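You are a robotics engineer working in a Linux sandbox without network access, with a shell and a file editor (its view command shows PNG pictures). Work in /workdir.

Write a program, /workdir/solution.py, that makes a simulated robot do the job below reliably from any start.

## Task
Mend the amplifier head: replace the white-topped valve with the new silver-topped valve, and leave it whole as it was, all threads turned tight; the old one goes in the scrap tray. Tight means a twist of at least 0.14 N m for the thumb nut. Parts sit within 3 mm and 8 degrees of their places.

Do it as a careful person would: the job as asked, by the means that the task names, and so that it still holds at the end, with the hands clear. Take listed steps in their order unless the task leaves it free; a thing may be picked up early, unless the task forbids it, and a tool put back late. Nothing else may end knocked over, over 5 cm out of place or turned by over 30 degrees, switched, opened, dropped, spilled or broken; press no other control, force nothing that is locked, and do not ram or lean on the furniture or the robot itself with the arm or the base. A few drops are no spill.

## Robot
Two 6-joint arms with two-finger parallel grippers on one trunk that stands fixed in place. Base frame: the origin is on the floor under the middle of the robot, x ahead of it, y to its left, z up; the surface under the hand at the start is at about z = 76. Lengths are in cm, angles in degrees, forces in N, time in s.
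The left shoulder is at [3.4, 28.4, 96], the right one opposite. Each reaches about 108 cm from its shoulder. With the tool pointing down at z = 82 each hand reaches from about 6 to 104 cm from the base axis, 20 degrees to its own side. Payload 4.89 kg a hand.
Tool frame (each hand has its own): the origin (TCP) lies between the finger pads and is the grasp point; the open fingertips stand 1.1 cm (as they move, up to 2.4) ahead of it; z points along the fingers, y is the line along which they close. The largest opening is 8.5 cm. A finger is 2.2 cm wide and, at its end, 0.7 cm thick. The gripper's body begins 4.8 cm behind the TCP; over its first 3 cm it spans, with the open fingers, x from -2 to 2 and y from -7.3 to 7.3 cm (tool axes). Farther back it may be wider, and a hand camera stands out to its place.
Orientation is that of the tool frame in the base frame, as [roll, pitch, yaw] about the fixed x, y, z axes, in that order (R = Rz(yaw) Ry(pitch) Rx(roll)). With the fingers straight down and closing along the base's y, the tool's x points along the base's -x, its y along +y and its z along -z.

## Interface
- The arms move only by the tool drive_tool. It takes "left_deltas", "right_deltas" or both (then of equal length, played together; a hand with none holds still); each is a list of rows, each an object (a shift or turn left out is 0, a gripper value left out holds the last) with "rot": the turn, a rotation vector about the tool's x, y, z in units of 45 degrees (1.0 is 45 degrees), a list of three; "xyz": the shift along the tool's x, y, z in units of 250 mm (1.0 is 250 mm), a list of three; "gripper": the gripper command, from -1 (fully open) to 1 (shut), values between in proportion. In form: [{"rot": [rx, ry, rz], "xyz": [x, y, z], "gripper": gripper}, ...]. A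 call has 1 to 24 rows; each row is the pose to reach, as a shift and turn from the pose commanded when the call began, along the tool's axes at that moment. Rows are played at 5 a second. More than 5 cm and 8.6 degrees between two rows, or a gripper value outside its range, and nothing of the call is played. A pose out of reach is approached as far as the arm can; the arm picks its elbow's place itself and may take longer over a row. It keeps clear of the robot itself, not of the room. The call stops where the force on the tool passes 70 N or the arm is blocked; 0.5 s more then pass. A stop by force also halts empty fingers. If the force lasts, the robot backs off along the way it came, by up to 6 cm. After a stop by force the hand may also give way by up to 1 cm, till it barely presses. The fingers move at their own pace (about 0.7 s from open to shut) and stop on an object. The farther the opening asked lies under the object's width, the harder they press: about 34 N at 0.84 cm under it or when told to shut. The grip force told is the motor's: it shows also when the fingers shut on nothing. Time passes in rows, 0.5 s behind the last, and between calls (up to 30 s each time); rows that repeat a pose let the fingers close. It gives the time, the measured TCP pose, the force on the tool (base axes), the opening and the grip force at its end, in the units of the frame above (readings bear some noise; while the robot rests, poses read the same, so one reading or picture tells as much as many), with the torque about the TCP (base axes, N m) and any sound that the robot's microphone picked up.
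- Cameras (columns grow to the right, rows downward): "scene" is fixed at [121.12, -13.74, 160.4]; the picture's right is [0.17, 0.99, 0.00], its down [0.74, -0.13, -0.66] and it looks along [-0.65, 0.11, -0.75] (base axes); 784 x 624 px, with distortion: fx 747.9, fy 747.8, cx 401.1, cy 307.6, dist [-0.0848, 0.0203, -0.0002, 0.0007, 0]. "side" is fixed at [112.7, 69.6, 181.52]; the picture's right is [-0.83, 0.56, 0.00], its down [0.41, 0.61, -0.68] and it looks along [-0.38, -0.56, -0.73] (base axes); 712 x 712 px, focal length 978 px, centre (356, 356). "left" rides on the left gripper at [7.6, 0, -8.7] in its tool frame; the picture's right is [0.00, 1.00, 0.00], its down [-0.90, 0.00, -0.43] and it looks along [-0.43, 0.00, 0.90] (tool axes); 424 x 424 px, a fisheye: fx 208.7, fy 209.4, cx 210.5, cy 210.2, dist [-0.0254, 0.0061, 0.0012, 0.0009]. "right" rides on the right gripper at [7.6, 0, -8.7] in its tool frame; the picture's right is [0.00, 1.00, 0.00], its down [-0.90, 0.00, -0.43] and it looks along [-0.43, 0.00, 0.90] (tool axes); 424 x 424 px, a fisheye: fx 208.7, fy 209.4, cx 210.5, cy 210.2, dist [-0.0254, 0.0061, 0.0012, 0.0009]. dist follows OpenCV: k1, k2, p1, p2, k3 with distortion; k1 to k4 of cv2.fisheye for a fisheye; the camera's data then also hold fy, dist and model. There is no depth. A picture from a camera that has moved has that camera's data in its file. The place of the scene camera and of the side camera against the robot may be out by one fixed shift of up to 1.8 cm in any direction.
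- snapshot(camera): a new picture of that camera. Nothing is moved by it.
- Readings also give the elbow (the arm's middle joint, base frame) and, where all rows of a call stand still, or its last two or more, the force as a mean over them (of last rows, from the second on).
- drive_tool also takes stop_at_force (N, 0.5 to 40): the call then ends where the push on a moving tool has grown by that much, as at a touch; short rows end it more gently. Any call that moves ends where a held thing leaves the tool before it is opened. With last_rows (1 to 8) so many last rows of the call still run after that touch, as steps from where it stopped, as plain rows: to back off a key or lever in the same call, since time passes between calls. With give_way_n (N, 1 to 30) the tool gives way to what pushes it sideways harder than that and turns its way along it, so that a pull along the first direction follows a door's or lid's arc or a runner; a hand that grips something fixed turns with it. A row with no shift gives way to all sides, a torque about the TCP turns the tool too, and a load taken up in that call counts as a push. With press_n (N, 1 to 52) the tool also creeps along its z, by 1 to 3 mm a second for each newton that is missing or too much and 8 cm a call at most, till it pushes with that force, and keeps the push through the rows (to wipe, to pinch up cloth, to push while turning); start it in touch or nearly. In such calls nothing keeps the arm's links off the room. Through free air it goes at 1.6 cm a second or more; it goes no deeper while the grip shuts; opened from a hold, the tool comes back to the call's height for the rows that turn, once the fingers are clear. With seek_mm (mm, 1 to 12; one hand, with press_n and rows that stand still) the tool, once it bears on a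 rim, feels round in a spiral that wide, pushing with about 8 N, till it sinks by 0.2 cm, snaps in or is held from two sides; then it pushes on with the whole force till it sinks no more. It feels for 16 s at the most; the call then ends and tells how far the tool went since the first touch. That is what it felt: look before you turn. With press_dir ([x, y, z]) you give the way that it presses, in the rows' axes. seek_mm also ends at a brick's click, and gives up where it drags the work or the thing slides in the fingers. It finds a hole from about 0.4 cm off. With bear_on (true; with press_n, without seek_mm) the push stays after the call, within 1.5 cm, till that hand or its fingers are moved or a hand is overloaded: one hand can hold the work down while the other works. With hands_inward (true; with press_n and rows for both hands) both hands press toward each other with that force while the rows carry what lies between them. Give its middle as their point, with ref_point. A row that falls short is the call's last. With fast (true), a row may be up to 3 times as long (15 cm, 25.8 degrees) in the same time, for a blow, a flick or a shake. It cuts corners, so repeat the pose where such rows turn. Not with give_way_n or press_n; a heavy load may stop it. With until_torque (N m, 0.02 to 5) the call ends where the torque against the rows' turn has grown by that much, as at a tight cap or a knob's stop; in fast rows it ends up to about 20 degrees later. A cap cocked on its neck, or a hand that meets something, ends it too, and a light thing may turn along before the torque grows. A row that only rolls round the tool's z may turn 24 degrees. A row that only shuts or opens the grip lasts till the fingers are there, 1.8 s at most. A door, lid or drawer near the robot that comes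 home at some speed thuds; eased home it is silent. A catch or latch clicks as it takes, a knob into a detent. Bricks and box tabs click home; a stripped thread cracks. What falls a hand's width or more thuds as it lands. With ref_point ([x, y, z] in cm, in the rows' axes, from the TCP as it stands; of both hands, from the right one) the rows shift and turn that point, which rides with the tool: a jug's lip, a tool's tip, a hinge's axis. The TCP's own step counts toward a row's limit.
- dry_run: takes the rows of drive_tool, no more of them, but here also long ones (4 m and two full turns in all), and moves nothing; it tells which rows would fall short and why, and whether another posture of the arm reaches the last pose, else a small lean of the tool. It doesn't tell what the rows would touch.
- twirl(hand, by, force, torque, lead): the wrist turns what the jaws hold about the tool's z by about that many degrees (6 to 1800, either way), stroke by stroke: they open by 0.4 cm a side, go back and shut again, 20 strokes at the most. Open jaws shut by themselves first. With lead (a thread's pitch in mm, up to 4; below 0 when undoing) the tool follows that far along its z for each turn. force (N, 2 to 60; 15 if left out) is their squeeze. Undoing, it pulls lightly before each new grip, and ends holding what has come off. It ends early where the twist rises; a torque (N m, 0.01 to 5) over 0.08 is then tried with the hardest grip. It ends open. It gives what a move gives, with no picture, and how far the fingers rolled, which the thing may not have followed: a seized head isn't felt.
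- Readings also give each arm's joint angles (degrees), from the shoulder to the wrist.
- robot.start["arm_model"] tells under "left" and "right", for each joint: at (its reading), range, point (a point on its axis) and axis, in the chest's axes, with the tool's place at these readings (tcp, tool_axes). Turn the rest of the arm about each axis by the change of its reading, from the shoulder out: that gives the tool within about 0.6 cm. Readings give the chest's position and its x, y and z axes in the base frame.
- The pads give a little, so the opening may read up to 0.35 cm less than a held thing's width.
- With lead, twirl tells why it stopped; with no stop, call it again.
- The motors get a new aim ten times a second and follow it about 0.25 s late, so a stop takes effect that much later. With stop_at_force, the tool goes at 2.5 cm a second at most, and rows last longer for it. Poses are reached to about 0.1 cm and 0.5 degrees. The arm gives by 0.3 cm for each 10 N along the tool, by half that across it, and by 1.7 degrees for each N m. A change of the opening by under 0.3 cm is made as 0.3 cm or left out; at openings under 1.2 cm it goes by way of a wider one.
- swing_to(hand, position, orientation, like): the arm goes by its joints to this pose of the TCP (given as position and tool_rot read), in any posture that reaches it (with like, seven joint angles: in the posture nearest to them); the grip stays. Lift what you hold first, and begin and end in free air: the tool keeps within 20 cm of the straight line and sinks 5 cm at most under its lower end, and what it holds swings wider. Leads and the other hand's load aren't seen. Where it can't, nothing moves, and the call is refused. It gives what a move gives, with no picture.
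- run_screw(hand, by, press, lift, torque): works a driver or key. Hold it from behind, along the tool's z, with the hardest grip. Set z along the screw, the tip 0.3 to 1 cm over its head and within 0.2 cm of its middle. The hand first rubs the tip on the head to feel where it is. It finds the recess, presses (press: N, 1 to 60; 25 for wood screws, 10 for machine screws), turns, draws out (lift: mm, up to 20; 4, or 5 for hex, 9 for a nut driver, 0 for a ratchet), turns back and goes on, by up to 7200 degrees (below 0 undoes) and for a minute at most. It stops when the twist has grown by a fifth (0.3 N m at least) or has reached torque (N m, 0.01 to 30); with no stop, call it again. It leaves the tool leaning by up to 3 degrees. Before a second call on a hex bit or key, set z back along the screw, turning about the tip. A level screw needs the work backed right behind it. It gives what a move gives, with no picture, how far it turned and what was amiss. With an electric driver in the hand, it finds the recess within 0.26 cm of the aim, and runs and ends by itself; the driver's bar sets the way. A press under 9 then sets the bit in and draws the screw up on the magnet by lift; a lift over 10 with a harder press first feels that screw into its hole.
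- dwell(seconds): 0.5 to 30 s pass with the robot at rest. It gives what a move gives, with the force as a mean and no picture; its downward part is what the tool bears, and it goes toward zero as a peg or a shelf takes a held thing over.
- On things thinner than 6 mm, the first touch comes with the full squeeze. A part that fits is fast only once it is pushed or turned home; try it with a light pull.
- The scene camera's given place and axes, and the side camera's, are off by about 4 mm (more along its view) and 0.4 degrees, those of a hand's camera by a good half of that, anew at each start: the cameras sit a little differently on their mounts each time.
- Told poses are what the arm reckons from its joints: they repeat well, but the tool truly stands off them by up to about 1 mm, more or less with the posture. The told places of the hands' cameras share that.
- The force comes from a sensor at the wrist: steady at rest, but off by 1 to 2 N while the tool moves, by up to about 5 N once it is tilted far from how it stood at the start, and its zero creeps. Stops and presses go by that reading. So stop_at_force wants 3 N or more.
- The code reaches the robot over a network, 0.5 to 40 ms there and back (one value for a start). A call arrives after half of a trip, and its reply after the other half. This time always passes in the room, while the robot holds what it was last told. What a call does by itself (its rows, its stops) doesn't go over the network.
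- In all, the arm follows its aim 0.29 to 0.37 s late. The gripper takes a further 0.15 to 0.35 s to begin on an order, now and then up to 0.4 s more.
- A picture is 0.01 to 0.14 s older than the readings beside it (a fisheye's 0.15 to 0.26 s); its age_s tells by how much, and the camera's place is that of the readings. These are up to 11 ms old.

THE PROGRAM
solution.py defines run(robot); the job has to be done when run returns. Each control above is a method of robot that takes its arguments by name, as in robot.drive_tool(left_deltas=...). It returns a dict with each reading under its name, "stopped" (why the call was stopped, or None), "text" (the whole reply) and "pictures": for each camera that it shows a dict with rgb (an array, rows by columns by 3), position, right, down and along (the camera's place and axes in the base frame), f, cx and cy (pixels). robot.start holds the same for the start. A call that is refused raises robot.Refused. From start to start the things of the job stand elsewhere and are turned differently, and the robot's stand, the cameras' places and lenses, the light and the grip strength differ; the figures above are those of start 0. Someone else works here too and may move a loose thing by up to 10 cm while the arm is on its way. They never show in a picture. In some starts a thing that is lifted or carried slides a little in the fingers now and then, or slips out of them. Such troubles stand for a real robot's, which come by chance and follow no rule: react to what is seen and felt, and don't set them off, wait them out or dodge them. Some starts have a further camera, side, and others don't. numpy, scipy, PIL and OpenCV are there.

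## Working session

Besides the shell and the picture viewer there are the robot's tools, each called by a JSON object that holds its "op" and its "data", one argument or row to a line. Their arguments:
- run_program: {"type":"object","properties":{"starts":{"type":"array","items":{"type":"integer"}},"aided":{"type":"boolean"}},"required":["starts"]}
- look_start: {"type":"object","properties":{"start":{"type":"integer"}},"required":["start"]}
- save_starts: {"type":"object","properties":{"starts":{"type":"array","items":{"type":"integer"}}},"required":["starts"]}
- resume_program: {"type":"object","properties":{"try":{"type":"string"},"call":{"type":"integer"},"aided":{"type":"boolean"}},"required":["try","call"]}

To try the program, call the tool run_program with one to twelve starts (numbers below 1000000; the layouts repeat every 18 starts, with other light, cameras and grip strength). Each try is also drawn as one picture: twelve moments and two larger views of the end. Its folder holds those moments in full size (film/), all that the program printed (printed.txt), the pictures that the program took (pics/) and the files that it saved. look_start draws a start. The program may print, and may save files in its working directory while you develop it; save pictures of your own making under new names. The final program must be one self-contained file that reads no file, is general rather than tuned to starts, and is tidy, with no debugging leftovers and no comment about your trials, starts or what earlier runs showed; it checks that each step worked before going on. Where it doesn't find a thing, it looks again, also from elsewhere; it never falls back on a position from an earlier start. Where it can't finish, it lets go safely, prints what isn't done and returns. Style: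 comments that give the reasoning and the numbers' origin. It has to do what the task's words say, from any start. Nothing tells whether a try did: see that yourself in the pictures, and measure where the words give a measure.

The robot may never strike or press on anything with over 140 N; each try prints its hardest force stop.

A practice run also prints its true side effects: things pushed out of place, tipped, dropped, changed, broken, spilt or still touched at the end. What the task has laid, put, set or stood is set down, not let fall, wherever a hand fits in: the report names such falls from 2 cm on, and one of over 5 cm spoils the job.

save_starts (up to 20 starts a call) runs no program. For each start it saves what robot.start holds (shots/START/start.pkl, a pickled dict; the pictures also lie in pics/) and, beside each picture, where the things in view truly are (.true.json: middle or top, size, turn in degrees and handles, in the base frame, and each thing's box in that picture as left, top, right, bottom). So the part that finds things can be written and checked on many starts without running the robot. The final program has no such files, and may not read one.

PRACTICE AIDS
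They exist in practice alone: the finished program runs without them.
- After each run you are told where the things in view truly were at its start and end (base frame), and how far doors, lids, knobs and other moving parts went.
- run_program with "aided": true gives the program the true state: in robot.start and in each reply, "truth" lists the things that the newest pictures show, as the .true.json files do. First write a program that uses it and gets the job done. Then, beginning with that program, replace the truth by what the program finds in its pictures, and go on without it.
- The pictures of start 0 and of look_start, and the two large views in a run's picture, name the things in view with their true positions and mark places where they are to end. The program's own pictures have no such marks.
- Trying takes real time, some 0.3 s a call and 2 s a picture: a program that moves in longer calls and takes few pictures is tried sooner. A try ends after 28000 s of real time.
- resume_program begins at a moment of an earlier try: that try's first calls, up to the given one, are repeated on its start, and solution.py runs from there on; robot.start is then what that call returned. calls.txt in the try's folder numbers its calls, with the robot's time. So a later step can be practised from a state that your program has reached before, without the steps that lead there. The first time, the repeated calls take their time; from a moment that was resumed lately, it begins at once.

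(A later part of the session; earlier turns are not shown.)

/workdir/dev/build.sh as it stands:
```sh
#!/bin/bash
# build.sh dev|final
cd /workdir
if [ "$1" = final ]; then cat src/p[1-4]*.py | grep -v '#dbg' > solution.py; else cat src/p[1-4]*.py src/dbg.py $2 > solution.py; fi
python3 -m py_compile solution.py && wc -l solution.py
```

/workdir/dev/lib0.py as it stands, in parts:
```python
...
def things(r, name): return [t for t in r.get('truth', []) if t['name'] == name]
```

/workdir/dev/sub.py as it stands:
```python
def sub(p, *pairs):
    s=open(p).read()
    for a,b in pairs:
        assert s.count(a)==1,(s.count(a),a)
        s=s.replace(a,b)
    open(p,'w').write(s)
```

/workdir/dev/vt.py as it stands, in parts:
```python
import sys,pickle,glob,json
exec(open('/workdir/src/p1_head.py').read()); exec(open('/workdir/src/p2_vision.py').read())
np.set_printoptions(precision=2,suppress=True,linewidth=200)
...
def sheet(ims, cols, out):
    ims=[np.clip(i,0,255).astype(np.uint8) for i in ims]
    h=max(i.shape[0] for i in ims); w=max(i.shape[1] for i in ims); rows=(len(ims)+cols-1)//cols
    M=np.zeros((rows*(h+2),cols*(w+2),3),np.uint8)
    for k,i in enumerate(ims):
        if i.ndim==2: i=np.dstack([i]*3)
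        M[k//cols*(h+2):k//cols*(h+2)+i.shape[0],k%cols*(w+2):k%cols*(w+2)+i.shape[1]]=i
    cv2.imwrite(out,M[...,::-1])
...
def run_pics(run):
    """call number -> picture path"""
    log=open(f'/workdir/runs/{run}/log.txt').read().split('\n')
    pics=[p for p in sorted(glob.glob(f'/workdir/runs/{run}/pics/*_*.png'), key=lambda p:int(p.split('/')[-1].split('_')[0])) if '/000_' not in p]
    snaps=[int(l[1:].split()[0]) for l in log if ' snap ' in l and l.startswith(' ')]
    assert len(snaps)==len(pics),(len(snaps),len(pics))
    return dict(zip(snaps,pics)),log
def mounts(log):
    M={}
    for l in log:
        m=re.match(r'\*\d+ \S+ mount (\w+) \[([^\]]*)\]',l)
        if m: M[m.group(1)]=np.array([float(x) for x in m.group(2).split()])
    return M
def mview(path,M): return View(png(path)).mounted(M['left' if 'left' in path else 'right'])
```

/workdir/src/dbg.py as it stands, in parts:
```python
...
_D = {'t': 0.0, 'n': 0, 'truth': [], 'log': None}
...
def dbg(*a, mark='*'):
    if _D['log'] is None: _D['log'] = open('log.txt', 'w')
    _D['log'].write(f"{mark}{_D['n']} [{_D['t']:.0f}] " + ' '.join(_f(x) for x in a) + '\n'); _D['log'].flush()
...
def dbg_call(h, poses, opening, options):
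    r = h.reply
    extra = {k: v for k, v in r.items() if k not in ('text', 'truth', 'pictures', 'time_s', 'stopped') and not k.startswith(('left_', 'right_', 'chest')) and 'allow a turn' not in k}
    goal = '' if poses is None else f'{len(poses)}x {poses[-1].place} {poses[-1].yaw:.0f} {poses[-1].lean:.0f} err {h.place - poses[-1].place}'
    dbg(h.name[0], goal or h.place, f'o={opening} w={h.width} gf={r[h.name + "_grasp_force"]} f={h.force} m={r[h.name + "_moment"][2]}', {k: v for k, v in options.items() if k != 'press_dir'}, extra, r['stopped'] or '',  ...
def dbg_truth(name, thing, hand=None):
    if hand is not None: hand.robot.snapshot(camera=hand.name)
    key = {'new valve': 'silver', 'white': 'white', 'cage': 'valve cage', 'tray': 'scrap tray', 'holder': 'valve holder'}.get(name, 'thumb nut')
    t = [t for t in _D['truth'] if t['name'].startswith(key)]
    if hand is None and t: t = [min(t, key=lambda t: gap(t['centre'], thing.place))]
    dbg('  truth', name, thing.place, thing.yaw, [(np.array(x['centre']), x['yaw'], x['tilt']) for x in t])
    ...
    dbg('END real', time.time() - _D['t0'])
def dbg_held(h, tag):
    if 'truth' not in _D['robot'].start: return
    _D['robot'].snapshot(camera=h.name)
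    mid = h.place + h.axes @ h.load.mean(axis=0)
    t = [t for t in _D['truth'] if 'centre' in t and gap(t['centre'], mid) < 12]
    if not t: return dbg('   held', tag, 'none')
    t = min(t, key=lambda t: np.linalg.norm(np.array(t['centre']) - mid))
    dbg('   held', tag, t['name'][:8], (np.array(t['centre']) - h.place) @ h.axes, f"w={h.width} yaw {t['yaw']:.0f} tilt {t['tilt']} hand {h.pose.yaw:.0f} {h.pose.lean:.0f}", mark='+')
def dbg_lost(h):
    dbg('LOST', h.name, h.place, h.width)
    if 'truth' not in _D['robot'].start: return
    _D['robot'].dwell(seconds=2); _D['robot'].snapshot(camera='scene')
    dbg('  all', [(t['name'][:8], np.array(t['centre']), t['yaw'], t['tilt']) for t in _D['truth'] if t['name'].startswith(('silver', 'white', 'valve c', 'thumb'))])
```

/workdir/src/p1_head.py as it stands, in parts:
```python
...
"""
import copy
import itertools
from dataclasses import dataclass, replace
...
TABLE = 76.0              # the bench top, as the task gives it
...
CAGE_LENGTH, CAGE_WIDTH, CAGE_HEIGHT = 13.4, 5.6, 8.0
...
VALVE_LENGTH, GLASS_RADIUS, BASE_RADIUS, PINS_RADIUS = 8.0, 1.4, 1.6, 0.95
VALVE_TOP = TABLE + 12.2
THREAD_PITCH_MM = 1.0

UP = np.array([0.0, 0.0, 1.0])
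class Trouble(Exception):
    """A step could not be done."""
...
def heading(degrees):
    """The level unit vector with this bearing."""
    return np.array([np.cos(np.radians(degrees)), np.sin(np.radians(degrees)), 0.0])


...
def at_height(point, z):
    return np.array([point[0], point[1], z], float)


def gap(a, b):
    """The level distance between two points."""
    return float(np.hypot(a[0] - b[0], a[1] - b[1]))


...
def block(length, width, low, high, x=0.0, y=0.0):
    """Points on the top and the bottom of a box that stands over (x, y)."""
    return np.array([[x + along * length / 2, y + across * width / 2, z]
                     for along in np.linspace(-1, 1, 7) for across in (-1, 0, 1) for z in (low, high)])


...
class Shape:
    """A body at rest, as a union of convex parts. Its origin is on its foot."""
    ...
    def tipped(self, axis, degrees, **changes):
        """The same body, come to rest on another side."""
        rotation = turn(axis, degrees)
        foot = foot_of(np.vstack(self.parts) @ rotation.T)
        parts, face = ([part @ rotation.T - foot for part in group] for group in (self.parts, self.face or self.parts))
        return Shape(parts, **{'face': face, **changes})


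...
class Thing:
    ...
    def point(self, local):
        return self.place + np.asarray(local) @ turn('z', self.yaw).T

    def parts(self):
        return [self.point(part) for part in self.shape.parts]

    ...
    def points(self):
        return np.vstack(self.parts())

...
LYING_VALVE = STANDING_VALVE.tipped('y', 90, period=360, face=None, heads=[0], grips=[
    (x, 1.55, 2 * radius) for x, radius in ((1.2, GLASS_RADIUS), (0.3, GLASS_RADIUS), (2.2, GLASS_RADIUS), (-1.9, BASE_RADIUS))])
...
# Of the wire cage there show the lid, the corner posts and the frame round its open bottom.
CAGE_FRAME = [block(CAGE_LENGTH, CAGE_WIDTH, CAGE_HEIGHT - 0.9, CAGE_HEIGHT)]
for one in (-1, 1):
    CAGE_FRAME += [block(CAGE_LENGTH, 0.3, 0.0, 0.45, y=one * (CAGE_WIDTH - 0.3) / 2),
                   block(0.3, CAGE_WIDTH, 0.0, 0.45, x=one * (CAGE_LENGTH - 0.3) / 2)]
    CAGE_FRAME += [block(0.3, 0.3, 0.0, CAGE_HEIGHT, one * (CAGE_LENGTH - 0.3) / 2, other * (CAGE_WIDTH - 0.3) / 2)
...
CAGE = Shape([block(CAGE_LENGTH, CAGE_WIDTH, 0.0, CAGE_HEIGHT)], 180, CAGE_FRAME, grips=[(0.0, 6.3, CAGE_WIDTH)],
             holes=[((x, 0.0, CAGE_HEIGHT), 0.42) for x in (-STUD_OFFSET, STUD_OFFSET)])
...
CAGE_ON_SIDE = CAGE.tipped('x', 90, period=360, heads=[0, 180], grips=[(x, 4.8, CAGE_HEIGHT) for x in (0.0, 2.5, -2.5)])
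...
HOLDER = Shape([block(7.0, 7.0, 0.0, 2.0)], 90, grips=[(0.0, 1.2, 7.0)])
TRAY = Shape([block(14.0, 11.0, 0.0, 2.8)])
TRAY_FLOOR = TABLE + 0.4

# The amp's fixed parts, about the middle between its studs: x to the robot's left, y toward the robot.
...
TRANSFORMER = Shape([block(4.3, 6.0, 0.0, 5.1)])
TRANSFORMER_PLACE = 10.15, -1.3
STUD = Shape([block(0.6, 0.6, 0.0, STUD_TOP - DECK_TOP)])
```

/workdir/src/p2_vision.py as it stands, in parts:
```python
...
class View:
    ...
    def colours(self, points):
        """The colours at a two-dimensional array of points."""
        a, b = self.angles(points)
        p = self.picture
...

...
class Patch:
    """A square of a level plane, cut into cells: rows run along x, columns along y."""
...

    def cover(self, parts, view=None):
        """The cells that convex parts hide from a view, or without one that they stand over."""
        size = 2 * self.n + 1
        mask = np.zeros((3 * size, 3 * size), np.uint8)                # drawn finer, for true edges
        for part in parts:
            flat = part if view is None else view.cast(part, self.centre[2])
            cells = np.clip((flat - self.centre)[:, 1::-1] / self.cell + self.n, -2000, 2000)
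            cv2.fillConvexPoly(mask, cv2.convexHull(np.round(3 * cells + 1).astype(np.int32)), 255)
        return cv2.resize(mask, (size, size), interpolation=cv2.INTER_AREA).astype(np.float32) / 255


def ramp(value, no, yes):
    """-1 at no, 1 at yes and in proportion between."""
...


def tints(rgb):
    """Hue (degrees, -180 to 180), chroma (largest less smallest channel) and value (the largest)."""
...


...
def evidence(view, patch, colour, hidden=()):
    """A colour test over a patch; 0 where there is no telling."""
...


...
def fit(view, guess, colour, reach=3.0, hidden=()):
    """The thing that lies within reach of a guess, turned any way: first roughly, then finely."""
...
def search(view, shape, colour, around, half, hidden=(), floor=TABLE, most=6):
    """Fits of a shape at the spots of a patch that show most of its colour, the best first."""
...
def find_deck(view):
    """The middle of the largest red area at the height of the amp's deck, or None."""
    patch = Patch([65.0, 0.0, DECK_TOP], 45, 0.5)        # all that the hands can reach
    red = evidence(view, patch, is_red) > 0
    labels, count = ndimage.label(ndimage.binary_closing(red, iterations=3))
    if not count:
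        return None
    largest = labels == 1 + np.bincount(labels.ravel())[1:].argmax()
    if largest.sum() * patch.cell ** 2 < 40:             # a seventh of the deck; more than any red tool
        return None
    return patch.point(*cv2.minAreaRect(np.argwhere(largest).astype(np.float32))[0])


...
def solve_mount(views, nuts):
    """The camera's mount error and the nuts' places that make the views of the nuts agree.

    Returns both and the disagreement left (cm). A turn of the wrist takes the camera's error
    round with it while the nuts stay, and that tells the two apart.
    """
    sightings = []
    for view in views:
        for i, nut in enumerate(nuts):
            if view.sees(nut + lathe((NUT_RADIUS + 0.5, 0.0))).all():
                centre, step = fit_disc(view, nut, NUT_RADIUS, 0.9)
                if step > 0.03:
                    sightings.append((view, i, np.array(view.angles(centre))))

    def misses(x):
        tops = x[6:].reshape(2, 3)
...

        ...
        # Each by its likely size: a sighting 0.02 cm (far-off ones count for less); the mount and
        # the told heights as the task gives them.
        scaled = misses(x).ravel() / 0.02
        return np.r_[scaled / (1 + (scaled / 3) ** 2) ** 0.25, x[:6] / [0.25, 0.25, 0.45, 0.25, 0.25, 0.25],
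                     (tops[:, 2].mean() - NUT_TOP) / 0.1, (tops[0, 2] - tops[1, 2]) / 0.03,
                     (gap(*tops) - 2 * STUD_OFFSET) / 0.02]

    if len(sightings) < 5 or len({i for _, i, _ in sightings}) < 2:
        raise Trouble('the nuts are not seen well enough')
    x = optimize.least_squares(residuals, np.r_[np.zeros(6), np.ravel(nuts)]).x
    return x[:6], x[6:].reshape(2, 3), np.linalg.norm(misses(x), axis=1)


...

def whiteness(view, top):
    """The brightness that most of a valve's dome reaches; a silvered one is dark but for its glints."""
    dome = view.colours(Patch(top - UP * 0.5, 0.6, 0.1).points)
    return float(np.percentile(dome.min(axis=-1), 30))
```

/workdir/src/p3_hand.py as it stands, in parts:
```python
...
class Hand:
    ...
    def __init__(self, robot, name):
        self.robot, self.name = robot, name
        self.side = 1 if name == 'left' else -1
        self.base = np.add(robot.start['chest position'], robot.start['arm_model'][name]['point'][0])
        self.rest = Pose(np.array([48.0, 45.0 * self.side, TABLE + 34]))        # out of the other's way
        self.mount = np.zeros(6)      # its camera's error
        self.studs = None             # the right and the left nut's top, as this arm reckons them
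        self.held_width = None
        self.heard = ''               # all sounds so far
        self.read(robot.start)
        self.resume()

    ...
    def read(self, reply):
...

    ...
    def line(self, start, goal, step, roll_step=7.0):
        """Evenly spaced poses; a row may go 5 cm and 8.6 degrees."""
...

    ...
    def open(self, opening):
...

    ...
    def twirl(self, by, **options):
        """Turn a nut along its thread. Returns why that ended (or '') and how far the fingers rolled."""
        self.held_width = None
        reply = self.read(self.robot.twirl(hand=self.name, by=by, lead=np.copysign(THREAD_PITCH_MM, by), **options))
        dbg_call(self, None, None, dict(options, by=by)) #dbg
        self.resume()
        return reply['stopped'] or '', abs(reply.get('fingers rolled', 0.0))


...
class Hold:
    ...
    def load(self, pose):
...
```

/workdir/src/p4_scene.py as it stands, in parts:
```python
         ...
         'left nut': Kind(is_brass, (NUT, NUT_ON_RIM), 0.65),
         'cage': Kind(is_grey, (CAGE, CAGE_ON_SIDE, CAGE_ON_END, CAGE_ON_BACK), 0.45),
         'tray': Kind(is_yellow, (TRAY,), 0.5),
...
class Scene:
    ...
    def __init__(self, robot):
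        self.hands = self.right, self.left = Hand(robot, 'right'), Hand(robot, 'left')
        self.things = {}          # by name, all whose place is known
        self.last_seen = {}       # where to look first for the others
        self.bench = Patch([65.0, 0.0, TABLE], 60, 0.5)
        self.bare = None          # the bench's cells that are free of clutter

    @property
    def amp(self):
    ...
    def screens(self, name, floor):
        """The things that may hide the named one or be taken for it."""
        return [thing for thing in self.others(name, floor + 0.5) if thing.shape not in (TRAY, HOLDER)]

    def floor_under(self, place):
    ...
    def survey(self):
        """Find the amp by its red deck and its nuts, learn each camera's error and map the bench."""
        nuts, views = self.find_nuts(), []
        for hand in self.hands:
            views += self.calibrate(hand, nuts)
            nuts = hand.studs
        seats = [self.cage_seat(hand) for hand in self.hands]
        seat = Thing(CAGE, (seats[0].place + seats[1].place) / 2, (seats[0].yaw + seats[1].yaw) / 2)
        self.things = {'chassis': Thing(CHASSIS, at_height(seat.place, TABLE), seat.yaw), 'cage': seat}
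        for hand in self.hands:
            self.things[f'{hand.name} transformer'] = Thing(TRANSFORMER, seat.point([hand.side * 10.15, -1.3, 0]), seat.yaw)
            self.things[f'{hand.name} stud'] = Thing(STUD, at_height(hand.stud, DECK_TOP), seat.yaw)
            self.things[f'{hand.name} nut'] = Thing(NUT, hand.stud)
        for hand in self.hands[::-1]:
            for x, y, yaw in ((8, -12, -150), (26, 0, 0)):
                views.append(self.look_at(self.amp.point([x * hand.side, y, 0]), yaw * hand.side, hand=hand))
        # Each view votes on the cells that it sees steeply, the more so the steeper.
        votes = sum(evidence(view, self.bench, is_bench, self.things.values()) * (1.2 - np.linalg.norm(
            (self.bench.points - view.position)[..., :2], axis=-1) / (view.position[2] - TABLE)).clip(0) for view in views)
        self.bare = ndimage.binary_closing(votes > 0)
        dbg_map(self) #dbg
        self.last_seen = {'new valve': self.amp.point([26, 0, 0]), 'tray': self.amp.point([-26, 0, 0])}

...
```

```bash
cd /workdir; python3 - <<'E'
exec(open('dev/sub.py').read())
s=open('src/p2_vision.py').read()
a=s.index('def whiteness(')
s=s[:a]+'''WHITE = 80.0              # a white dome reaches 160 or more, a silvered one under 40


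def whiteness(view, valve):
    """The brightness that most of a valve's dome reaches; a silvered one is dark but for its glints."""
    spot = [3.0, 0.0, BASE_RADIUS + 1.1] if valve.shape is LYING_VALVE else [0.0, 0.0, VALVE_LENGTH - 0.5]
    dome = view.colours(Patch(valve.point(spot), 0.5, 0.1).points)
    return float(np.percentile(dome.min(axis=-1), 30))


def filled_area(view, tray):
    """How much of a tray's floor (cm2) is covered by something that is not yellow."""
    patch = Patch(at_height(tray.place, TRAY_FLOOR + BASE_RADIUS), 9.0, 0.2)
    inside = patch.cover([tray.point(block(TRAY_LENGTH - 2.0, TRAY_WIDTH - 2.0, 0.0, 0.0))])
    return float((inside * (evidence(view, patch, is_yellow) < 0)).sum() * patch.cell ** 2)
'''
open('src/p2_vision.py','w').write(s)
sub('src/p2_vision.py',
('''    def cover(self, parts''','''    def index(self, points):
        """The rows and the columns of the cells under points."""
        return tuple(np.round((points - self.centre)[:, :2] / self.cell + self.n).astype(int).clip(0, 2 * self.n).T)

    def cover(self, parts'''),
('''    Returns both and the disagreement left (cm). A turn of the wrist takes the camera's error
    round with it while the nuts stay, and that tells the two apart.
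''','''    A turn of the wrist takes the camera's error round with it while the nuts stay, and that tells
    the two apart. None if the nuts are seen too seldom or the views do not come to agree.
'''),
('''        raise Trouble('the nuts are not seen well enough')
''','''        return None
'''),
('''    return x[:6], x[6:].reshape(2, 3), np.linalg.norm(misses(x), axis=1)
''','''    return (x[:6], x[6:].reshape(2, 3)) if np.median(np.linalg.norm(misses(x), axis=1)) < 0.08 else None
'''))
sub('src/p1_head.py',
('''TRAY = Shape([block(14.0, 11.0, 0.0, 2.8)])
TRAY_FLOOR = TABLE + 0.4
''','''TRAY = Shape([wall for one in (-1, 1) for wall in (block(TRAY_LENGTH, 0.3, 0.0, 2.8, y=one * (TRAY_WIDTH - 0.3) / 2),
                                                   block(0.3, TRAY_WIDTH, 0.0, 2.8, x=one * (TRAY_LENGTH - 0.3) / 2))],
             180, [block(TRAY_LENGTH, TRAY_WIDTH, 0.0, 2.8)])
'''),
("THREAD_PITCH_MM = 1.0\n","TRAY_LENGTH, TRAY_WIDTH, TRAY_FLOOR = 14.0, 11.0, TABLE + 0.4\nTHREAD_PITCH_MM = 1.0\n"),
("TRANSFORMER_PLACE = 10.15, -1.3\n",""),
("import copy\n","import contextlib\nimport copy\n"))
sub('src/p3_hand.py',("lead=np.copysign(THREAD_PITCH_MM, by), **options))","lead=lead, **options))"),
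("        self.held_width = None\n        reply = self.read(self.robot.twirl","        self.held_width = None\n        lead = THREAD_PITCH_MM if by > 0 else -THREAD_PITCH_MM\n        reply = self.read(self.robot.twirl"))
s=open('src/dbg.py').read()
a=s.index('def dbg_held('); b=s.index('def dbg_lost(')
s=s[:a]+'''def dbg_held(hold, tag):
    h = hold.hand
    if 'truth' not in _D['robot'].start: return
    _D['robot'].snapshot(camera=h.name)
    p = hold.load(h.pose); mid = (p.min(axis=0) + p.max(axis=0)) / 2
    t = [t for t in _D['truth'] if 'centre' in t and gap(t['centre'], mid) < 12 and t['name'].startswith(_key(hold.name))]
    if not t: return dbg('   held', tag, 'none', mark='+')
    t = min(t, key=lambda t: np.linalg.norm(np.array(t['centre']) - mid))
    dbg('   held', tag, t['name'][:8], (np.array(t['centre']) - mid), f"w={h.width} yaw {t['yaw']:.0f} tilt {t['tilt']} hand {h.pose.yaw:.0f} {h.pose.lean:.0f}", mark='+')
def _key(name): return {'new valve': 'silver', 'old valve': 'white', 'cage': 'valve cage', 'tray': 'scrap tray', 'holder': 'valve holder'}.get(name, 'thumb nut')
def dbg_shape(t): return [k for k, v in globals().items() if v is t.shape][0]
def dbg_map(s):
    im = np.dstack([s.bare * 200] * 3).astype(np.uint8)
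    im[..., 2] = np.maximum(im[..., 2], s.bench.cover([p for t in s.things.values() for p in t.parts()]) * 255)
    cv2.imwrite('map.png', cv2.resize(im[::-1, ::-1], None, fx=2, fy=2, interpolation=cv2.INTER_NEAREST))
    pickle.dump({'bare': s.bare, 'things': {k: (dbg_shape(t), t.place, t.yaw) for k, t in s.things.items()}, 'hands': [(h.mount, h.studs) for h in s.hands]}, open('state.pkl', 'wb'))
'''+s[b:]
s=s.replace("    key = {'new valve': 'silver', 'white': 'white', 'cage': 'valve cage', 'tray': 'scrap tray', 'holder': 'valve holder'}.get(name, 'thumb nut')\n","    key = _key(name)\n")
s=s.replace("f={h.force}","f={r[h.name + \"_contact_force\"]}")
open('src/dbg.py','w').write(s)
E
sed -i 's/p\[1-4\]/p[1-6]/g' dev/build.sh; dev/build.sh dev; python3 -m pyflakes solution.py 2>&1 | head
cat > dev/x2.py <<'E'
exec(open('/workdir/dev/vt.py').read())
S={k:v for k,v in globals().items() if k.startswith('CAGE') and isinstance(v,Shape)}
P,log=run_pics('015_start7'); M=mounts(log)
for f in sorted(glob.glob('runs/023_start7/pics/*right.png'))[-3:]:
    v=mview(f,M)
    for k,sh in S.items():
        t=fit(v,Thing(sh,np.array([52.5,-21,76.])),is_grey,4.0); F=search(v,sh,is_grey,v.position,24)
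        print(f[-13:],k,t.place,round(t.yaw),round(t.score,2),'| search',[(x.place[:2],round(x.score,2)) for x in F[:2]])
for run in ('015_start5','015_start9','014_start0'):
    P,log=run_pics(run); M=mounts(log)
    l=[l for l in log if 'truth cage' in l][0]; c=int(l[1:].split()[0]); tr=np.array([float(x) for x in re.search(r'\(\(\[([^\]]*)\]',l).group(1).split()])
    v=mview(P[c],M); print(run,tr)
    for k,sh in S.items():
        t=fit(v,Thing(sh,at_height(tr,76)),is_grey,4.0); print('  ',k,t.place,round(t.yaw),round(t.score,2))
E
python3 dev/x2.py
```

```text
1503 solution.py
python3.13: No module named pyflakes
377_right.png CAGE [ 52.31 -24.76  76.  ] 108 0.26 | search [(array([ 37.85, -19.7 ]), 0.22), (array([ 35.27, -18.96]), 0.21)]
377_right.png CAGE_ON_END [ 53.18 -23.97  76.  ] 17 0.3 | search [(array([ 52.88, -24.82]), 0.28), (array([ 71.02, -38.59]), 0.18)]
377_right.png CAGE_ON_SIDE [ 51.93 -21.51  76.  ] 287 0.49 | search [(array([ 76.15, -36.97]), 0.16), (array([ 42.37, -21.97]), 0.13)]
377_right.png CAGE_ON_BACK [ 51.62 -21.68  76.  ] 107 0.28 | search [(array([ 74.75, -42.81]), 0.2), (array([ 41.26, -20.98]), 0.15)]
380_right.png CAGE [ 50.21 -22.44  76.  ] 108 0.36 | search [(array([ 50.18, -22.44]), 0.46), (array([ 36.39, -14.32]), 0.23)]
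380_right.png CAGE_ON_END [ 48.41 -22.76  76.  ] 288 0.24 | search [(array([ 49.05, -20.96]), 0.36), (array([ 69.25, -25.77]), 0.14)]
380_right.png CAGE_ON_SIDE [ 51.93 -21.7   76.  ] 288 0.44 | search [(array([ 51.95, -21.76]), 0.41), (array([ 62.72, -23.08]), 0.14)]
380_right.png CAGE_ON_BACK [ 52.21 -22.1   76.  ] 107 0.27 | search [(array([ 50.44, -22.73]), 0.27), (array([ 32.81, -14.86]), 0.12)]
383_right.png CAGE [ 51.02 -21.72  76.  ] 107 0.28 | search [(array([63.99, -5.43]), 0.31), (array([ 51.03, -21.71]), 0.27)]
383_right.png CAGE_ON_END [ 51.9  -18.47  76.  ] 290 0.29 | search [(array([ 50.57, -19.35]), 0.21), (array([63.57, -7.57]), 0.19)]
383_right.png CAGE_ON_SIDE [ 51.94 -21.76  76.  ] 288 0.49 | search [(array([ 51.94, -21.77]), 0.44), (array([ 64.48, -28.18]), 0.22)]
383_right.png CAGE_ON_BACK [ 52.87 -21.4   76.  ] 107 0.22 | search [(array([66.19, -9.18]), 0.19), (array([ 52.8 , -21.43]), 0.17)]
015_start5 [60.1  0.  80. ]
   CAGE [60.02  0.01 76.  ] 90 0.88
   CAGE_ON_END [64.55 -3.31 76.  ] 144 0.2
   CAGE_ON_SIDE [59.72  0.21 76.  ] 92 0.2
   CAGE_ON_BACK [60.07  0.14 76.  ] 90 0.32
015_start9 [65.  -5.1 80. ]
   CAGE [64.93 -5.03 76.  ] 90 0.9
   CAGE_ON_END [62.02 -9.74 76.  ] 43 0.17
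   CAGE_ON_SIDE [64.59 -4.8  76.  ] 92 0.22
   CAGE_ON_BACK [64.97 -4.88 76.  ] 90 0.33
014_start0 [60.  0. 80.]
   CAGE [59.88 -0.01 76.  ] 90 0.87
   CAGE_ON_END [61.4  -1.74 76.  ] 264 0.19
   CAGE_ON_SIDE [59.26  0.2  76.  ] 89 0.16
   CAGE_ON_BACK [59.94 -0.11 76.  ] 90 0.35
```

```bash
cd /workdir; cat > dev/x2.py <<'E'
exec(open('/workdir/dev/vt.py').read())
P,log=run_pics('015_start7'); M=mounts(log)
ims=[]
for f in sorted(glob.glob('runs/023_start7/pics/*right.png'))[-3:]:
    v=mview(f,M)
    t=fit(v,Thing(CAGE_ON_SIDE,np.array([52.5,-21,76.])),is_grey,4.0)
    x,y=np.meshgrid(np.arange(-9,9,0.03),np.arange(-7,7,0.03))
    im=v.colours(t.point(np.dstack([x,y,np.full_like(x,5.5)])))*1.3
    for k in range(-6,7): cv2.line(im,(int((k+9)/0.03),0),(int((k+9)/0.03),12),(255,255,255),1)
    ims.append(im)
sheet(ims,3,'dev/m1.png')
E
python3 dev/x2.py
```

```text
(no output)
```

View /workdir/dev/m1.png

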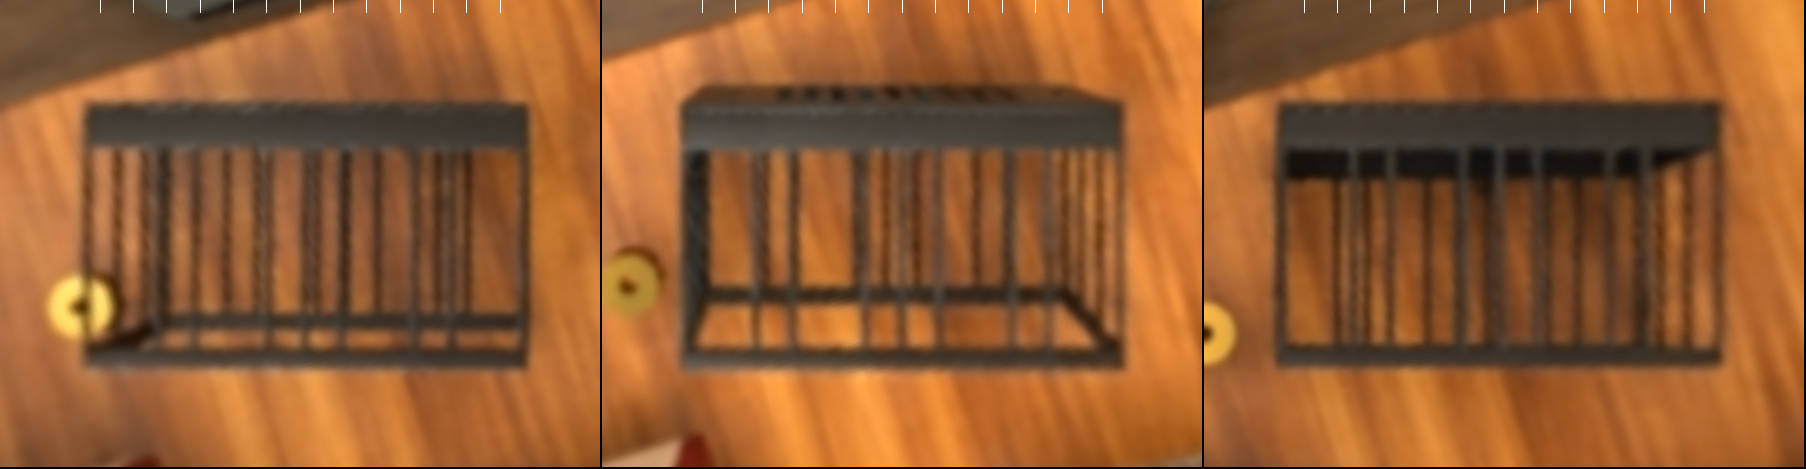

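```bash
cd /workdir; cat > dev/x2.py <<'E'
exec(open('/workdir/dev/vt.py').read())
def model(bars):
    F=[block(13.4,5.6,6.6,8)]
    for one in (-1,1):
        F+=[block(13.4,0.3,0,0.55,y=one*2.65),block(0.3,5.6,0,0.55,x=one*6.55)]
        F+=[block(0.25,0.25,0,8,x,one*2.67) for x in bars]
    C=replace(CAGE,face=F)
    return dict(up=C,end=C.tipped('y',90,period=360),side=C.tipped('x',90,period=360),back=C.tipped('x',180))
def dark(rgb):
    _,c,v=tints(rgb); return np.minimum(ramp(c,75,35),ramp(v,150,110))
P,log=run_pics('015_start7'); M=mounts(log)
edge=[Thing(Shape([block(50,120,0,0)]),np.array([44.5-25,-10,76.]))]
for bars in ((-6.57,6.57),(0,1.1,-1.1,3.3,-3.3,4.4,-4.4,6.57,-6.57)):
  for col in (is_grey,dark):
    S=model(bars); print(len(bars),col.__name__)
    for f in sorted(glob.glob('runs/023_start7/pics/*right.png'))[-3:]:
        v=mview(f,M); o=[]
        for k,sh in S.items():
            t=fit(v,Thing(sh,np.array([52.5,-21,76.])),col,4.0,edge); o.append(f'{k} {t.score:.2f}')
            if k=='side': o.append(f'{t.place[:2]} {t.yaw:.0f}'); F=search(v,sh,col,v.position,24,edge); o.append(str([(x.place[:2].round(),round(x.score,2)) for x in F[:2]]).replace('array',''))
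        print('  ',*o)
E
python3 dev/x2.py
```

```text
2 is_grey
   up 0.26 end 0.32 side 0.56 [ 52.   -21.53] 287 [(([ 52., -21.]), 0.53), (([ 77., -37.]), 0.19)] back 0.28
   up 0.35 end 0.23 side 0.51 [ 52.01 -21.78] 288 [(([ 52., -22.]), 0.45), (([62.,  5.]), 0.14)] back 0.25
   up 0.28 end 0.31 side 0.56 [ 51.96 -21.73] 287 [(([ 52., -22.]), 0.47), (([ 64., -28.]), 0.2)] back 0.24
2 dark
   up 0.27 end 0.30 side 0.54 [ 52.   -21.56] 287 [(([ 52., -22.]), 0.55), (([ 75., -37.]), 0.17)] back 0.27
   up 0.39 end 0.29 side 0.58 [ 51.99 -21.68] 288 [(([ 52., -22.]), 0.5), (([61.,  4.]), 0.18)] back 0.25
   up 0.32 end 0.45 side 0.58 [ 51.94 -21.67] 287 [(([ 52., -22.]), 0.51), (([ 64., -28.]), 0.2)] back 0.26
9 is_grey
   up 0.26 end 0.33 side 0.51 [ 52.02 -21.59] 287 [(([ 52., -22.]), 0.49), (([ 75., -44.]), 0.15)] back 0.28
   up 0.33 end 0.21 side 0.44 [ 51.98 -21.68] 288 [(([ 52., -22.]), 0.44), (([ 63., -23.]), 0.12)] back 0.24
   up 0.28 end 0.42 side 0.54 [ 51.94 -21.65] 287 [(([ 52., -22.]), 0.45), (([61.,  4.]), 0.14)] back 0.25
9 dark
   up 0.27 end 0.34 side 0.60 [ 52.01 -21.6 ] 287 [(([ 52., -22.]), 0.56), (([ 75., -44.]), 0.17)] back 0.27
   up 0.36 end 0.26 side 0.59 [ 51.99 -21.67] 288 [(([ 52., -22.]), 0.55), (([ 63., -23.]), 0.14)] back 0.25
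   up 0.32 end 0.56 side 0.64 [ 51.94 -21.65] 288 [(([ 52., -22.]), 0.54), (([61., -6.]), 0.14)] back 0.29
```

```bash
cd /workdir; python3 - <<'E'
exec(open('dev/sub.py').read())
sub('src/p1_head.py',("CAGE_HEIGHT - 0.9, CAGE_HEIGHT)]","CAGE_HEIGHT - 1.4, CAGE_HEIGHT)]"),("0.3, 0.0, 0.45, y=","0.3, 0.0, 0.55, y="),("CAGE_WIDTH, 0.0, 0.45, x=","CAGE_WIDTH, 0.0, 0.55, x="))
sub('src/p4_scene.py',("CAGE_ON_BACK), 0.45)","CAGE_ON_BACK), 0.4)"),
("""        self.bare = None          # the bench's cells that are free of clutter
""","""        self.bare = None          # the bench's cells that are free of clutter
        self.beyond_edge = []     # the floor, which is as dull as the grey things
"""),
("if thing.shape not in (TRAY, HOLDER)]\n","if thing.shape not in (TRAY, HOLDER)] + self.beyond_edge\n"),
("        dbg_map(self) #dbg\n","""        edge = np.percentile((self.bench.points[self.bare] - self.amp.place) @ heading(self.amp.yaw + 90), 99.5)
        self.beyond_edge = [replace(self.amp, shape=Shape([block(140.0, 50.0, 0.0, 0.0, y=edge + 25.5)]))]
        dbg('edge', edge); dbg_map(self) #dbg
"""))
E
dev/build.sh dev
```

```text
1506 solution.py
```

{"op": "run_program", "data": {
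  "starts": [0,11,7],
  "aided": true
}}

```text
start 0: the program ran to its end; ended at 728 s after 366 calls; force stops 0; side effects: none; picture: runs/025_start0/film.png
truly, at the start (base frame, cm): valve cage middle [73.5, 0.0, 85.0], turned -90.0 degrees; silver-topped valve middle [73.5, 2.2, 84.2], turned -90.0 degrees; silver-topped valve middle [75.7, 27.7, 77.5], turned -65.0 degrees; thumb nut middle [73.5, 5.4, 89.5], turned -90.0 degrees; thumb nut middle [73.5, -5.4, 89.5], turned -90.0 degrees; white-topped valve middle [73.5, -2.2, 84.2], turned -90.0 degrees; scrap top [73.6, -27.0, 76.4], turned -98.0 degrees; scrap tray middle [73.6, -27.0, 77.4], turned -98.0 degrees; valve holder middle [74.7, 22.4, 77.0], turned -80.0 degrees; amp head middle [72.8, 0.0, 83.1], turned -90.0 degrees; cross screwdriver middle [90.0, -26.0, 77.5], turned -82.0 degrees
truly, at the end (base frame, cm): valve cage middle [73.4, 0.0, 85.0], turned -90.0 degrees; silver-topped valve middle [73.5, 2.2, 84.2], turned -90.0 degrees; silver-topped valve middle [73.5, -2.2, 84.2], turned 114.0 degrees; thumb nut middle [74.7, 10.1, 86.7], turned -37.0 degrees; thumb nut middle [74.8, -10.2, 85.7], turned -75.0 degrees; white-topped valve middle [73.5, -27.5, 78.0], turned -102.0 degrees; scrap top [73.6, -27.0, 76.4], turned -98.0 degrees
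BUG

start 11: the program ran to its end; ended at 409 s after 171 calls; force stops 0; side effects: none; picture: runs/025_start11/film.png
truly, at the start (base frame, cm): valve cage middle [83.5, -5.0, 85.0], turned -90.0 degrees; silver-topped valve middle [83.5, -2.8, 84.2], turned -90.0 degrees; silver-topped valve middle [75.3, 17.6, 77.5], turned -165.0 degrees; thumb nut middle [83.5, 0.4, 89.5], turned -90.0 degrees; thumb nut middle [83.5, -10.4, 89.5], turned -90.0 degrees; white-topped valve middle [83.5, -7.2, 84.2], turned -90.0 degrees; scrap top [88.7, -31.6, 76.4], turned -81.0 degrees; amp head middle [82.8, -5.0, 83.1], turned -90.0 degrees
truly, at the end (base frame, cm): valve cage middle [83.5, -5.0, 85.0], turned -90.0 degrees; silver-topped valve middle [83.5, -2.8, 84.2], turned -90.0 degrees; silver-topped valve middle [75.3, 17.6, 77.5], turned -165.0 degrees; thumb nut middle [84.8, 5.1, 86.7], turned -23.0 degrees; thumb nut middle [84.8, -15.1, 85.7], turned -23.0 degrees; white-topped valve middle [83.5, -7.2, 84.2], turned -90.0 degrees; scrap top [88.7, -31.6, 76.4], turned -81.0 degrees
Stopped because there is nothing to set the right nut on. Not done: undo the right nut; take the cage off; put the old valve in the scrap tray; push the new valve home; put the cage on; tighten the left nut; tighten the right nut.

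start 7: the program ran to its end; ended at 842 s after 372 calls; force stops 0; side effects: none; picture: runs/025_start7/film.png
truly, at the start (base frame, cm): valve cage middle [63.5, 0.0, 85.0], turned -90.0 degrees; silver-topped valve middle [63.5, 2.2, 84.2], turned -90.0 degrees; silver-topped valve middle [53.4, 23.0, 77.5], turned 172.0 degrees; thumb nut middle [63.5, 5.4, 89.5], turned -90.0 degrees; thumb nut middle [63.5, -5.4, 89.5], turned -90.0 degrees; white-topped valve middle [63.5, -2.2, 84.2], turned -90.0 degrees; scrap top [69.6, -28.9, 76.4], turned -87.0 degrees; valve holder middle [59.8, 26.5, 77.0], turned -95.0 degrees; amp head middle [62.8, 0.0, 83.1], turned -90.0 degrees
truly, at the end (base frame, cm): valve cage middle [46.3, 2.2, 78.8], turned -86.0 degrees; silver-topped valve middle [63.5, 2.2, 84.2], turned -90.0 degrees; silver-topped valve middle [63.5, -2.2, 84.3], turned 52.0 degrees; thumb nut middle [65.1, 10.5, 86.7], turned 8.0 degrees; thumb nut middle [64.7, -10.2, 85.7], turned -157.0 degrees; white-topped valve middle [69.2, -29.2, 78.0], turned -174.0 degrees; scrap top [69.6, -28.9, 76.4], turned -87.0 degrees; valve holder middle [59.8, 26.5, 77.0], turned -95.0 degrees; scrap tray middle [69.6, -28.9, 77.4], turned -87.0 degrees
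truly, parts that move: amp power switch turns from -24 (shut) to 24 (open) degrees: -24 at the start, -24 to -24 on the way, -24 at the end
Stopped because the cage is not to be found. Not done: put the cage on; tighten the left nut; tighten the right nut.
```

```bash
cd /workdir; grep '^[*!+]' runs/025_start0/log.txt | cut -c1-210 | sed -n '1,200p' | grep -v "whiteness\|twirl\|fingers rolled" | tail -62; tail -16 runs/025_start0/log.txt | grep -v '^[ *!][0-9]' | cut -c1-160
```

```text
!212 [474] r 2x [73.34 -2.88 87.27] 90 -24 err [ 0.02  0.01 -0.  ] o=0.0 w=2.85 gf=34.1 f=[1.2, -1.2, -1.0] m=0.01  heard=pop 
+213 [474]    held grasp white-to [0.06 0.02 0.  ] w=2.85 yaw -90 tilt 0 hand 90 -24
*213 [474] carry old valve right [73.34 -2.88 87.27] -> [ 73.43 -29.99  79.28] -89.91 60.00 lowest max 83.20 42
+218 [486]    held carried white-to [ 0.07 -0.02 -0.01] w=2.85 yaw 89 tilt 84 hand -90 60
*220 [487] tray from the hand [ 73.43 -26.98  76.  ] [ 73.39 -27.21  76.  ] 82.51 0.53
*222 [492] set down [-0.    0.05 -0.03]
*229 [502]   truth old valve [ 73.43 -26.98  76.  ] 82.47 (([ 73.5 -27.5  78. ] -102.00 92))
*229 [502] STEP push the new valve home
*233 [510] take holder [74.84 23.65 76.  ] 10.06 -> [74.84 22.33 76.  ] 10.30 0.84 left -79.94 0
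*233 [510]   truth holder [74.84 22.33 76.  ] 10.30 (([74.7 22.4 77. ] -80.00 0))
*233 [510] again new valve the holder is not where it was
*237 [514] find new valve ((LYING_VALVE [75.54 27.72 76.  ] 11.94 0.74) (STANDING_VALVE [74.19 28.35 76.  ] 0.00 0.69) (LYING_VALVE [73.84 11.76 86.1 ] 272.32 0.53))
*243 [523] confirm LYING_VALVE (([75.64 27.82 76.  ] 13.04 0.77) ([75.71 27.79 76.  ] 13.01 0.76))
*243 [523] confirm STANDING_VALVE (([75.01 28.17 76.  ] 0.00 0.72) ([73.55 28.39 76.  ] 0.00 0.66))
*243 [523]   truth new valve [75.68 27.8  76.  ] 13.02 (([75.7 27.7 77.5] -65.00 92))
*246 [527] take holder [74.87 22.25 76.  ] 9.98 -> [74.8  22.33 76.  ] 10.26 0.85 left -80.02 0
*246 [527]   truth holder [74.8  22.33 76.  ] 10.26 (([74.7 22.4 77. ] -80.00 0))
+251 [534]    held grasp valve ho [0.   0.07 0.  ] w=7.01 yaw -80 tilt 0 hand -80 0
*259 [545] find new valve ((LYING_VALVE [75.58 27.69 76.  ] 12.85 0.70) (STANDING_VALVE [74.24 28.33 76.  ] 0.00 0.71) (LYING_VALVE [73.82 11.7  86.1 ] 272.83 0.52))
*265 [554] confirm LYING_VALVE (([75.68 27.79 76.  ] 12.81 0.73) ([75.69 27.73 76.  ] 13.56 0.73))
*265 [554] confirm STANDING_VALVE (([74.87 28.44 76.  ] 0.00 0.71) ([73.31 28.42 76.  ] 0.00 0.68))
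*265 [554]   truth new valve [75.69 27.76 76.  ] 13.18 (([75.7 27.7 77.5] -68.00 92))
*268 [559] take new valve [75.69 27.76 76.  ] 13.18 -> [75.88 27.86 76.  ] 12.28 0.71 left 13.18 0
*268 [559]   truth new valve [75.88 27.86 76.  ] 12.28 (([75.7 27.7 77.5] -68.00 92))
+273 [566]    held grasp silver-t [-0.24  0.03 -0.1 ] w=2.79 yaw -65 tilt 92 hand 12 0
*273 [566] carry new valve left [78.03 28.33 79.16] -> [73.18 33.6  79.16] 13.18 0.00 lowest max 79.70 6
+277 [570]    held carried silver-t [-0.2  0.  -0.1] w=2.79 yaw -63 tilt 93 hand 13 0
*279 [576] set down [ 0.05 -0.01  0.06]
*286 [586] take new valve [71.04 33.1  76.  ] 13.18 -> [70.87 32.95 76.  ] 12.50 0.72 left 13.18 45.00
*286 [586]   truth new valve [70.87 32.95 76.  ] 12.50 (([70.8 33.  77.5] -64.00 92))
+291 [594]    held grasp silver-t [-0.04  0.15 -0.1 ] w=2.76 yaw -67 tilt 92 hand 12 45
*291 [594] carry new valve left [72.28 33.26 78.69] -> [69.94 32.75 81.44] 13.18 -45.00 lowest max 80.22 14
+295 [599]    held carried silver-t [ 0.2   0.1  -0.01] w=2.76 yaw -155 tilt 2 hand 13 -45
*297 [605] set down [0.08 0.09 0.07]
*304 [615] find new valve ((STANDING_VALVE [71.14 32.92 76.  ] 0.00 0.78))
*310 [624] confirm LYING_VALVE (([71.65 33.72 76.  ] 230.53 0.38) ([70.26 33.19 76.  ] 334.77 0.36))
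*310 [624] confirm STANDING_VALVE (([71.04 32.95 76.  ] 0.00 0.78) ([71.29 32.96 76.  ] 0.00 0.80))
*310 [624]   truth new valve [71.16 32.95 76.  ] 0.00 (([71.1 33.1 80. ] -155.00 0))
*313 [628] take new valve [71.16 32.95 76.  ] 0.00 -> [71.43 33.1  76.  ] 0.00 0.80 left 0.00 0
*313 [628]   truth new valve [71.43 33.1  76.  ] 0.00 (([71.1 33.1 80. ] -155.00 0))
+318 [635]    held grasp silver-t [-0.33  0.    0.  ] w=2.85 yaw -155 tilt 1 hand 0 0
*318 [635] carry new valve left [71.43 33.1  83.21] -> [73.57 -2.25 87.41] -89.95 0.00 lowest max 82.20 36
+323 [646]    held carried silver-t [-0.07  0.35  0.  ] w=2.85 yaw 115 tilt 1 hand -90 0
*325 [650] valve touch [0.04 0.03 1.05]
!326 [655] l 4x [73.61 -2.22 88.46] -90 0 err [-0.1  -0.33 -0.87] o=None w=2.85 gf=34.0 f=[1.1, -1.1, 2.2] m=0.03 press_n=10 seek_mm=5 the left tool went since the first touch=(-0.10 -0.33 -0.87) stopped in row
*326 [655] valve seek [-0.06 -0.3   0.18]
!327 [658] l 10x [73.51 -2.55 87.59] -90 -0 err [-0.05 -0.06 -0.13] o=None w=2.85 gf=34.1 f=[-4.4, 2.0, 28.2] m=0.06 press_n=29 heard=snap 
*327 [658] valve pushed [-0.11 -0.36  0.05] snap
*332 [663]   truth new valve [73.57 -2.25 80.2 ] 90.05 (([73.5  2.2 84.2] -90.00 0) ([73.5 -2.2 84.2] 114.00 0))
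*332 [663] STEP put the cage on
*337 [673] take cage [84.5 -1.5 76. ] 90.07 -> [84.46 -1.47 76.  ] 90.26 0.87 right 90.07 0
*337 [673]   truth cage [84.46 -1.47 76.  ] 90.26 (([84.6 -1.5 80. ] -90.00 0))
+342 [681]    held grasp valve ca [ 0.04 -0.03  0.  ] w=5.55 yaw -90 tilt 0 hand 90 0
*342 [681] carry cage right [84.46 -1.47 83.5 ] -> [73.33 -0.02 88.5 ] 90.09 0.00 lowest max 91.20 10
+346 [687]    held carried valve ca [ 0.07  0.02 -0.1 ] w=5.55 yaw -90 tilt 0 hand 90 0
*348 [695] cage touch [0.04 0.01 0.03]
*352 [700]   truth cage [73.33 -0.02 81.  ] 90.09 (([73.4  0.  85. ] -90.00 0))
*357 [709] cage end right 0.00
*363 [723] cage end left -0.02
*363 [723] STEP tighten the left nut
*363 [723] y(hold, pose), pose) for pose in poses),
*366 [728] END real 653.18
                    ~~~~~~~~~^^^^^^^^^^^^^^^^^^^^^^^^^^^^^^^^^^^^^^^^^^^^^^^^^^^^^^^^^^
  File "solution.py", line 536, in clearance
    return np.min([(thing.distance(centres) - radii).min(axis=-1) for thing in things], axis=0)
           ~~~~~~^^^^^^^^^^^^^^^^^^^^^^^^^^^^^^^^^^^^^^^^^^^^^^^^^^^^^^^^^^^^^^^^^^^^^^^^^^^^^^
    return _wrapreduction(a, np.minimum, 'min', axis, None, out,
                          keepdims=keepdims, initial=initial, where=where)
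    return ufunc.reduce(obj, axis, dtype, out, **passkwargs)
           ~~~~~~~~~~~~^^^^^^^^^^^^^^^^^^^^^^^^^^^^^^^^^^^^^
ValueError: zero-size array to reduction operation minimum which has no identity
```

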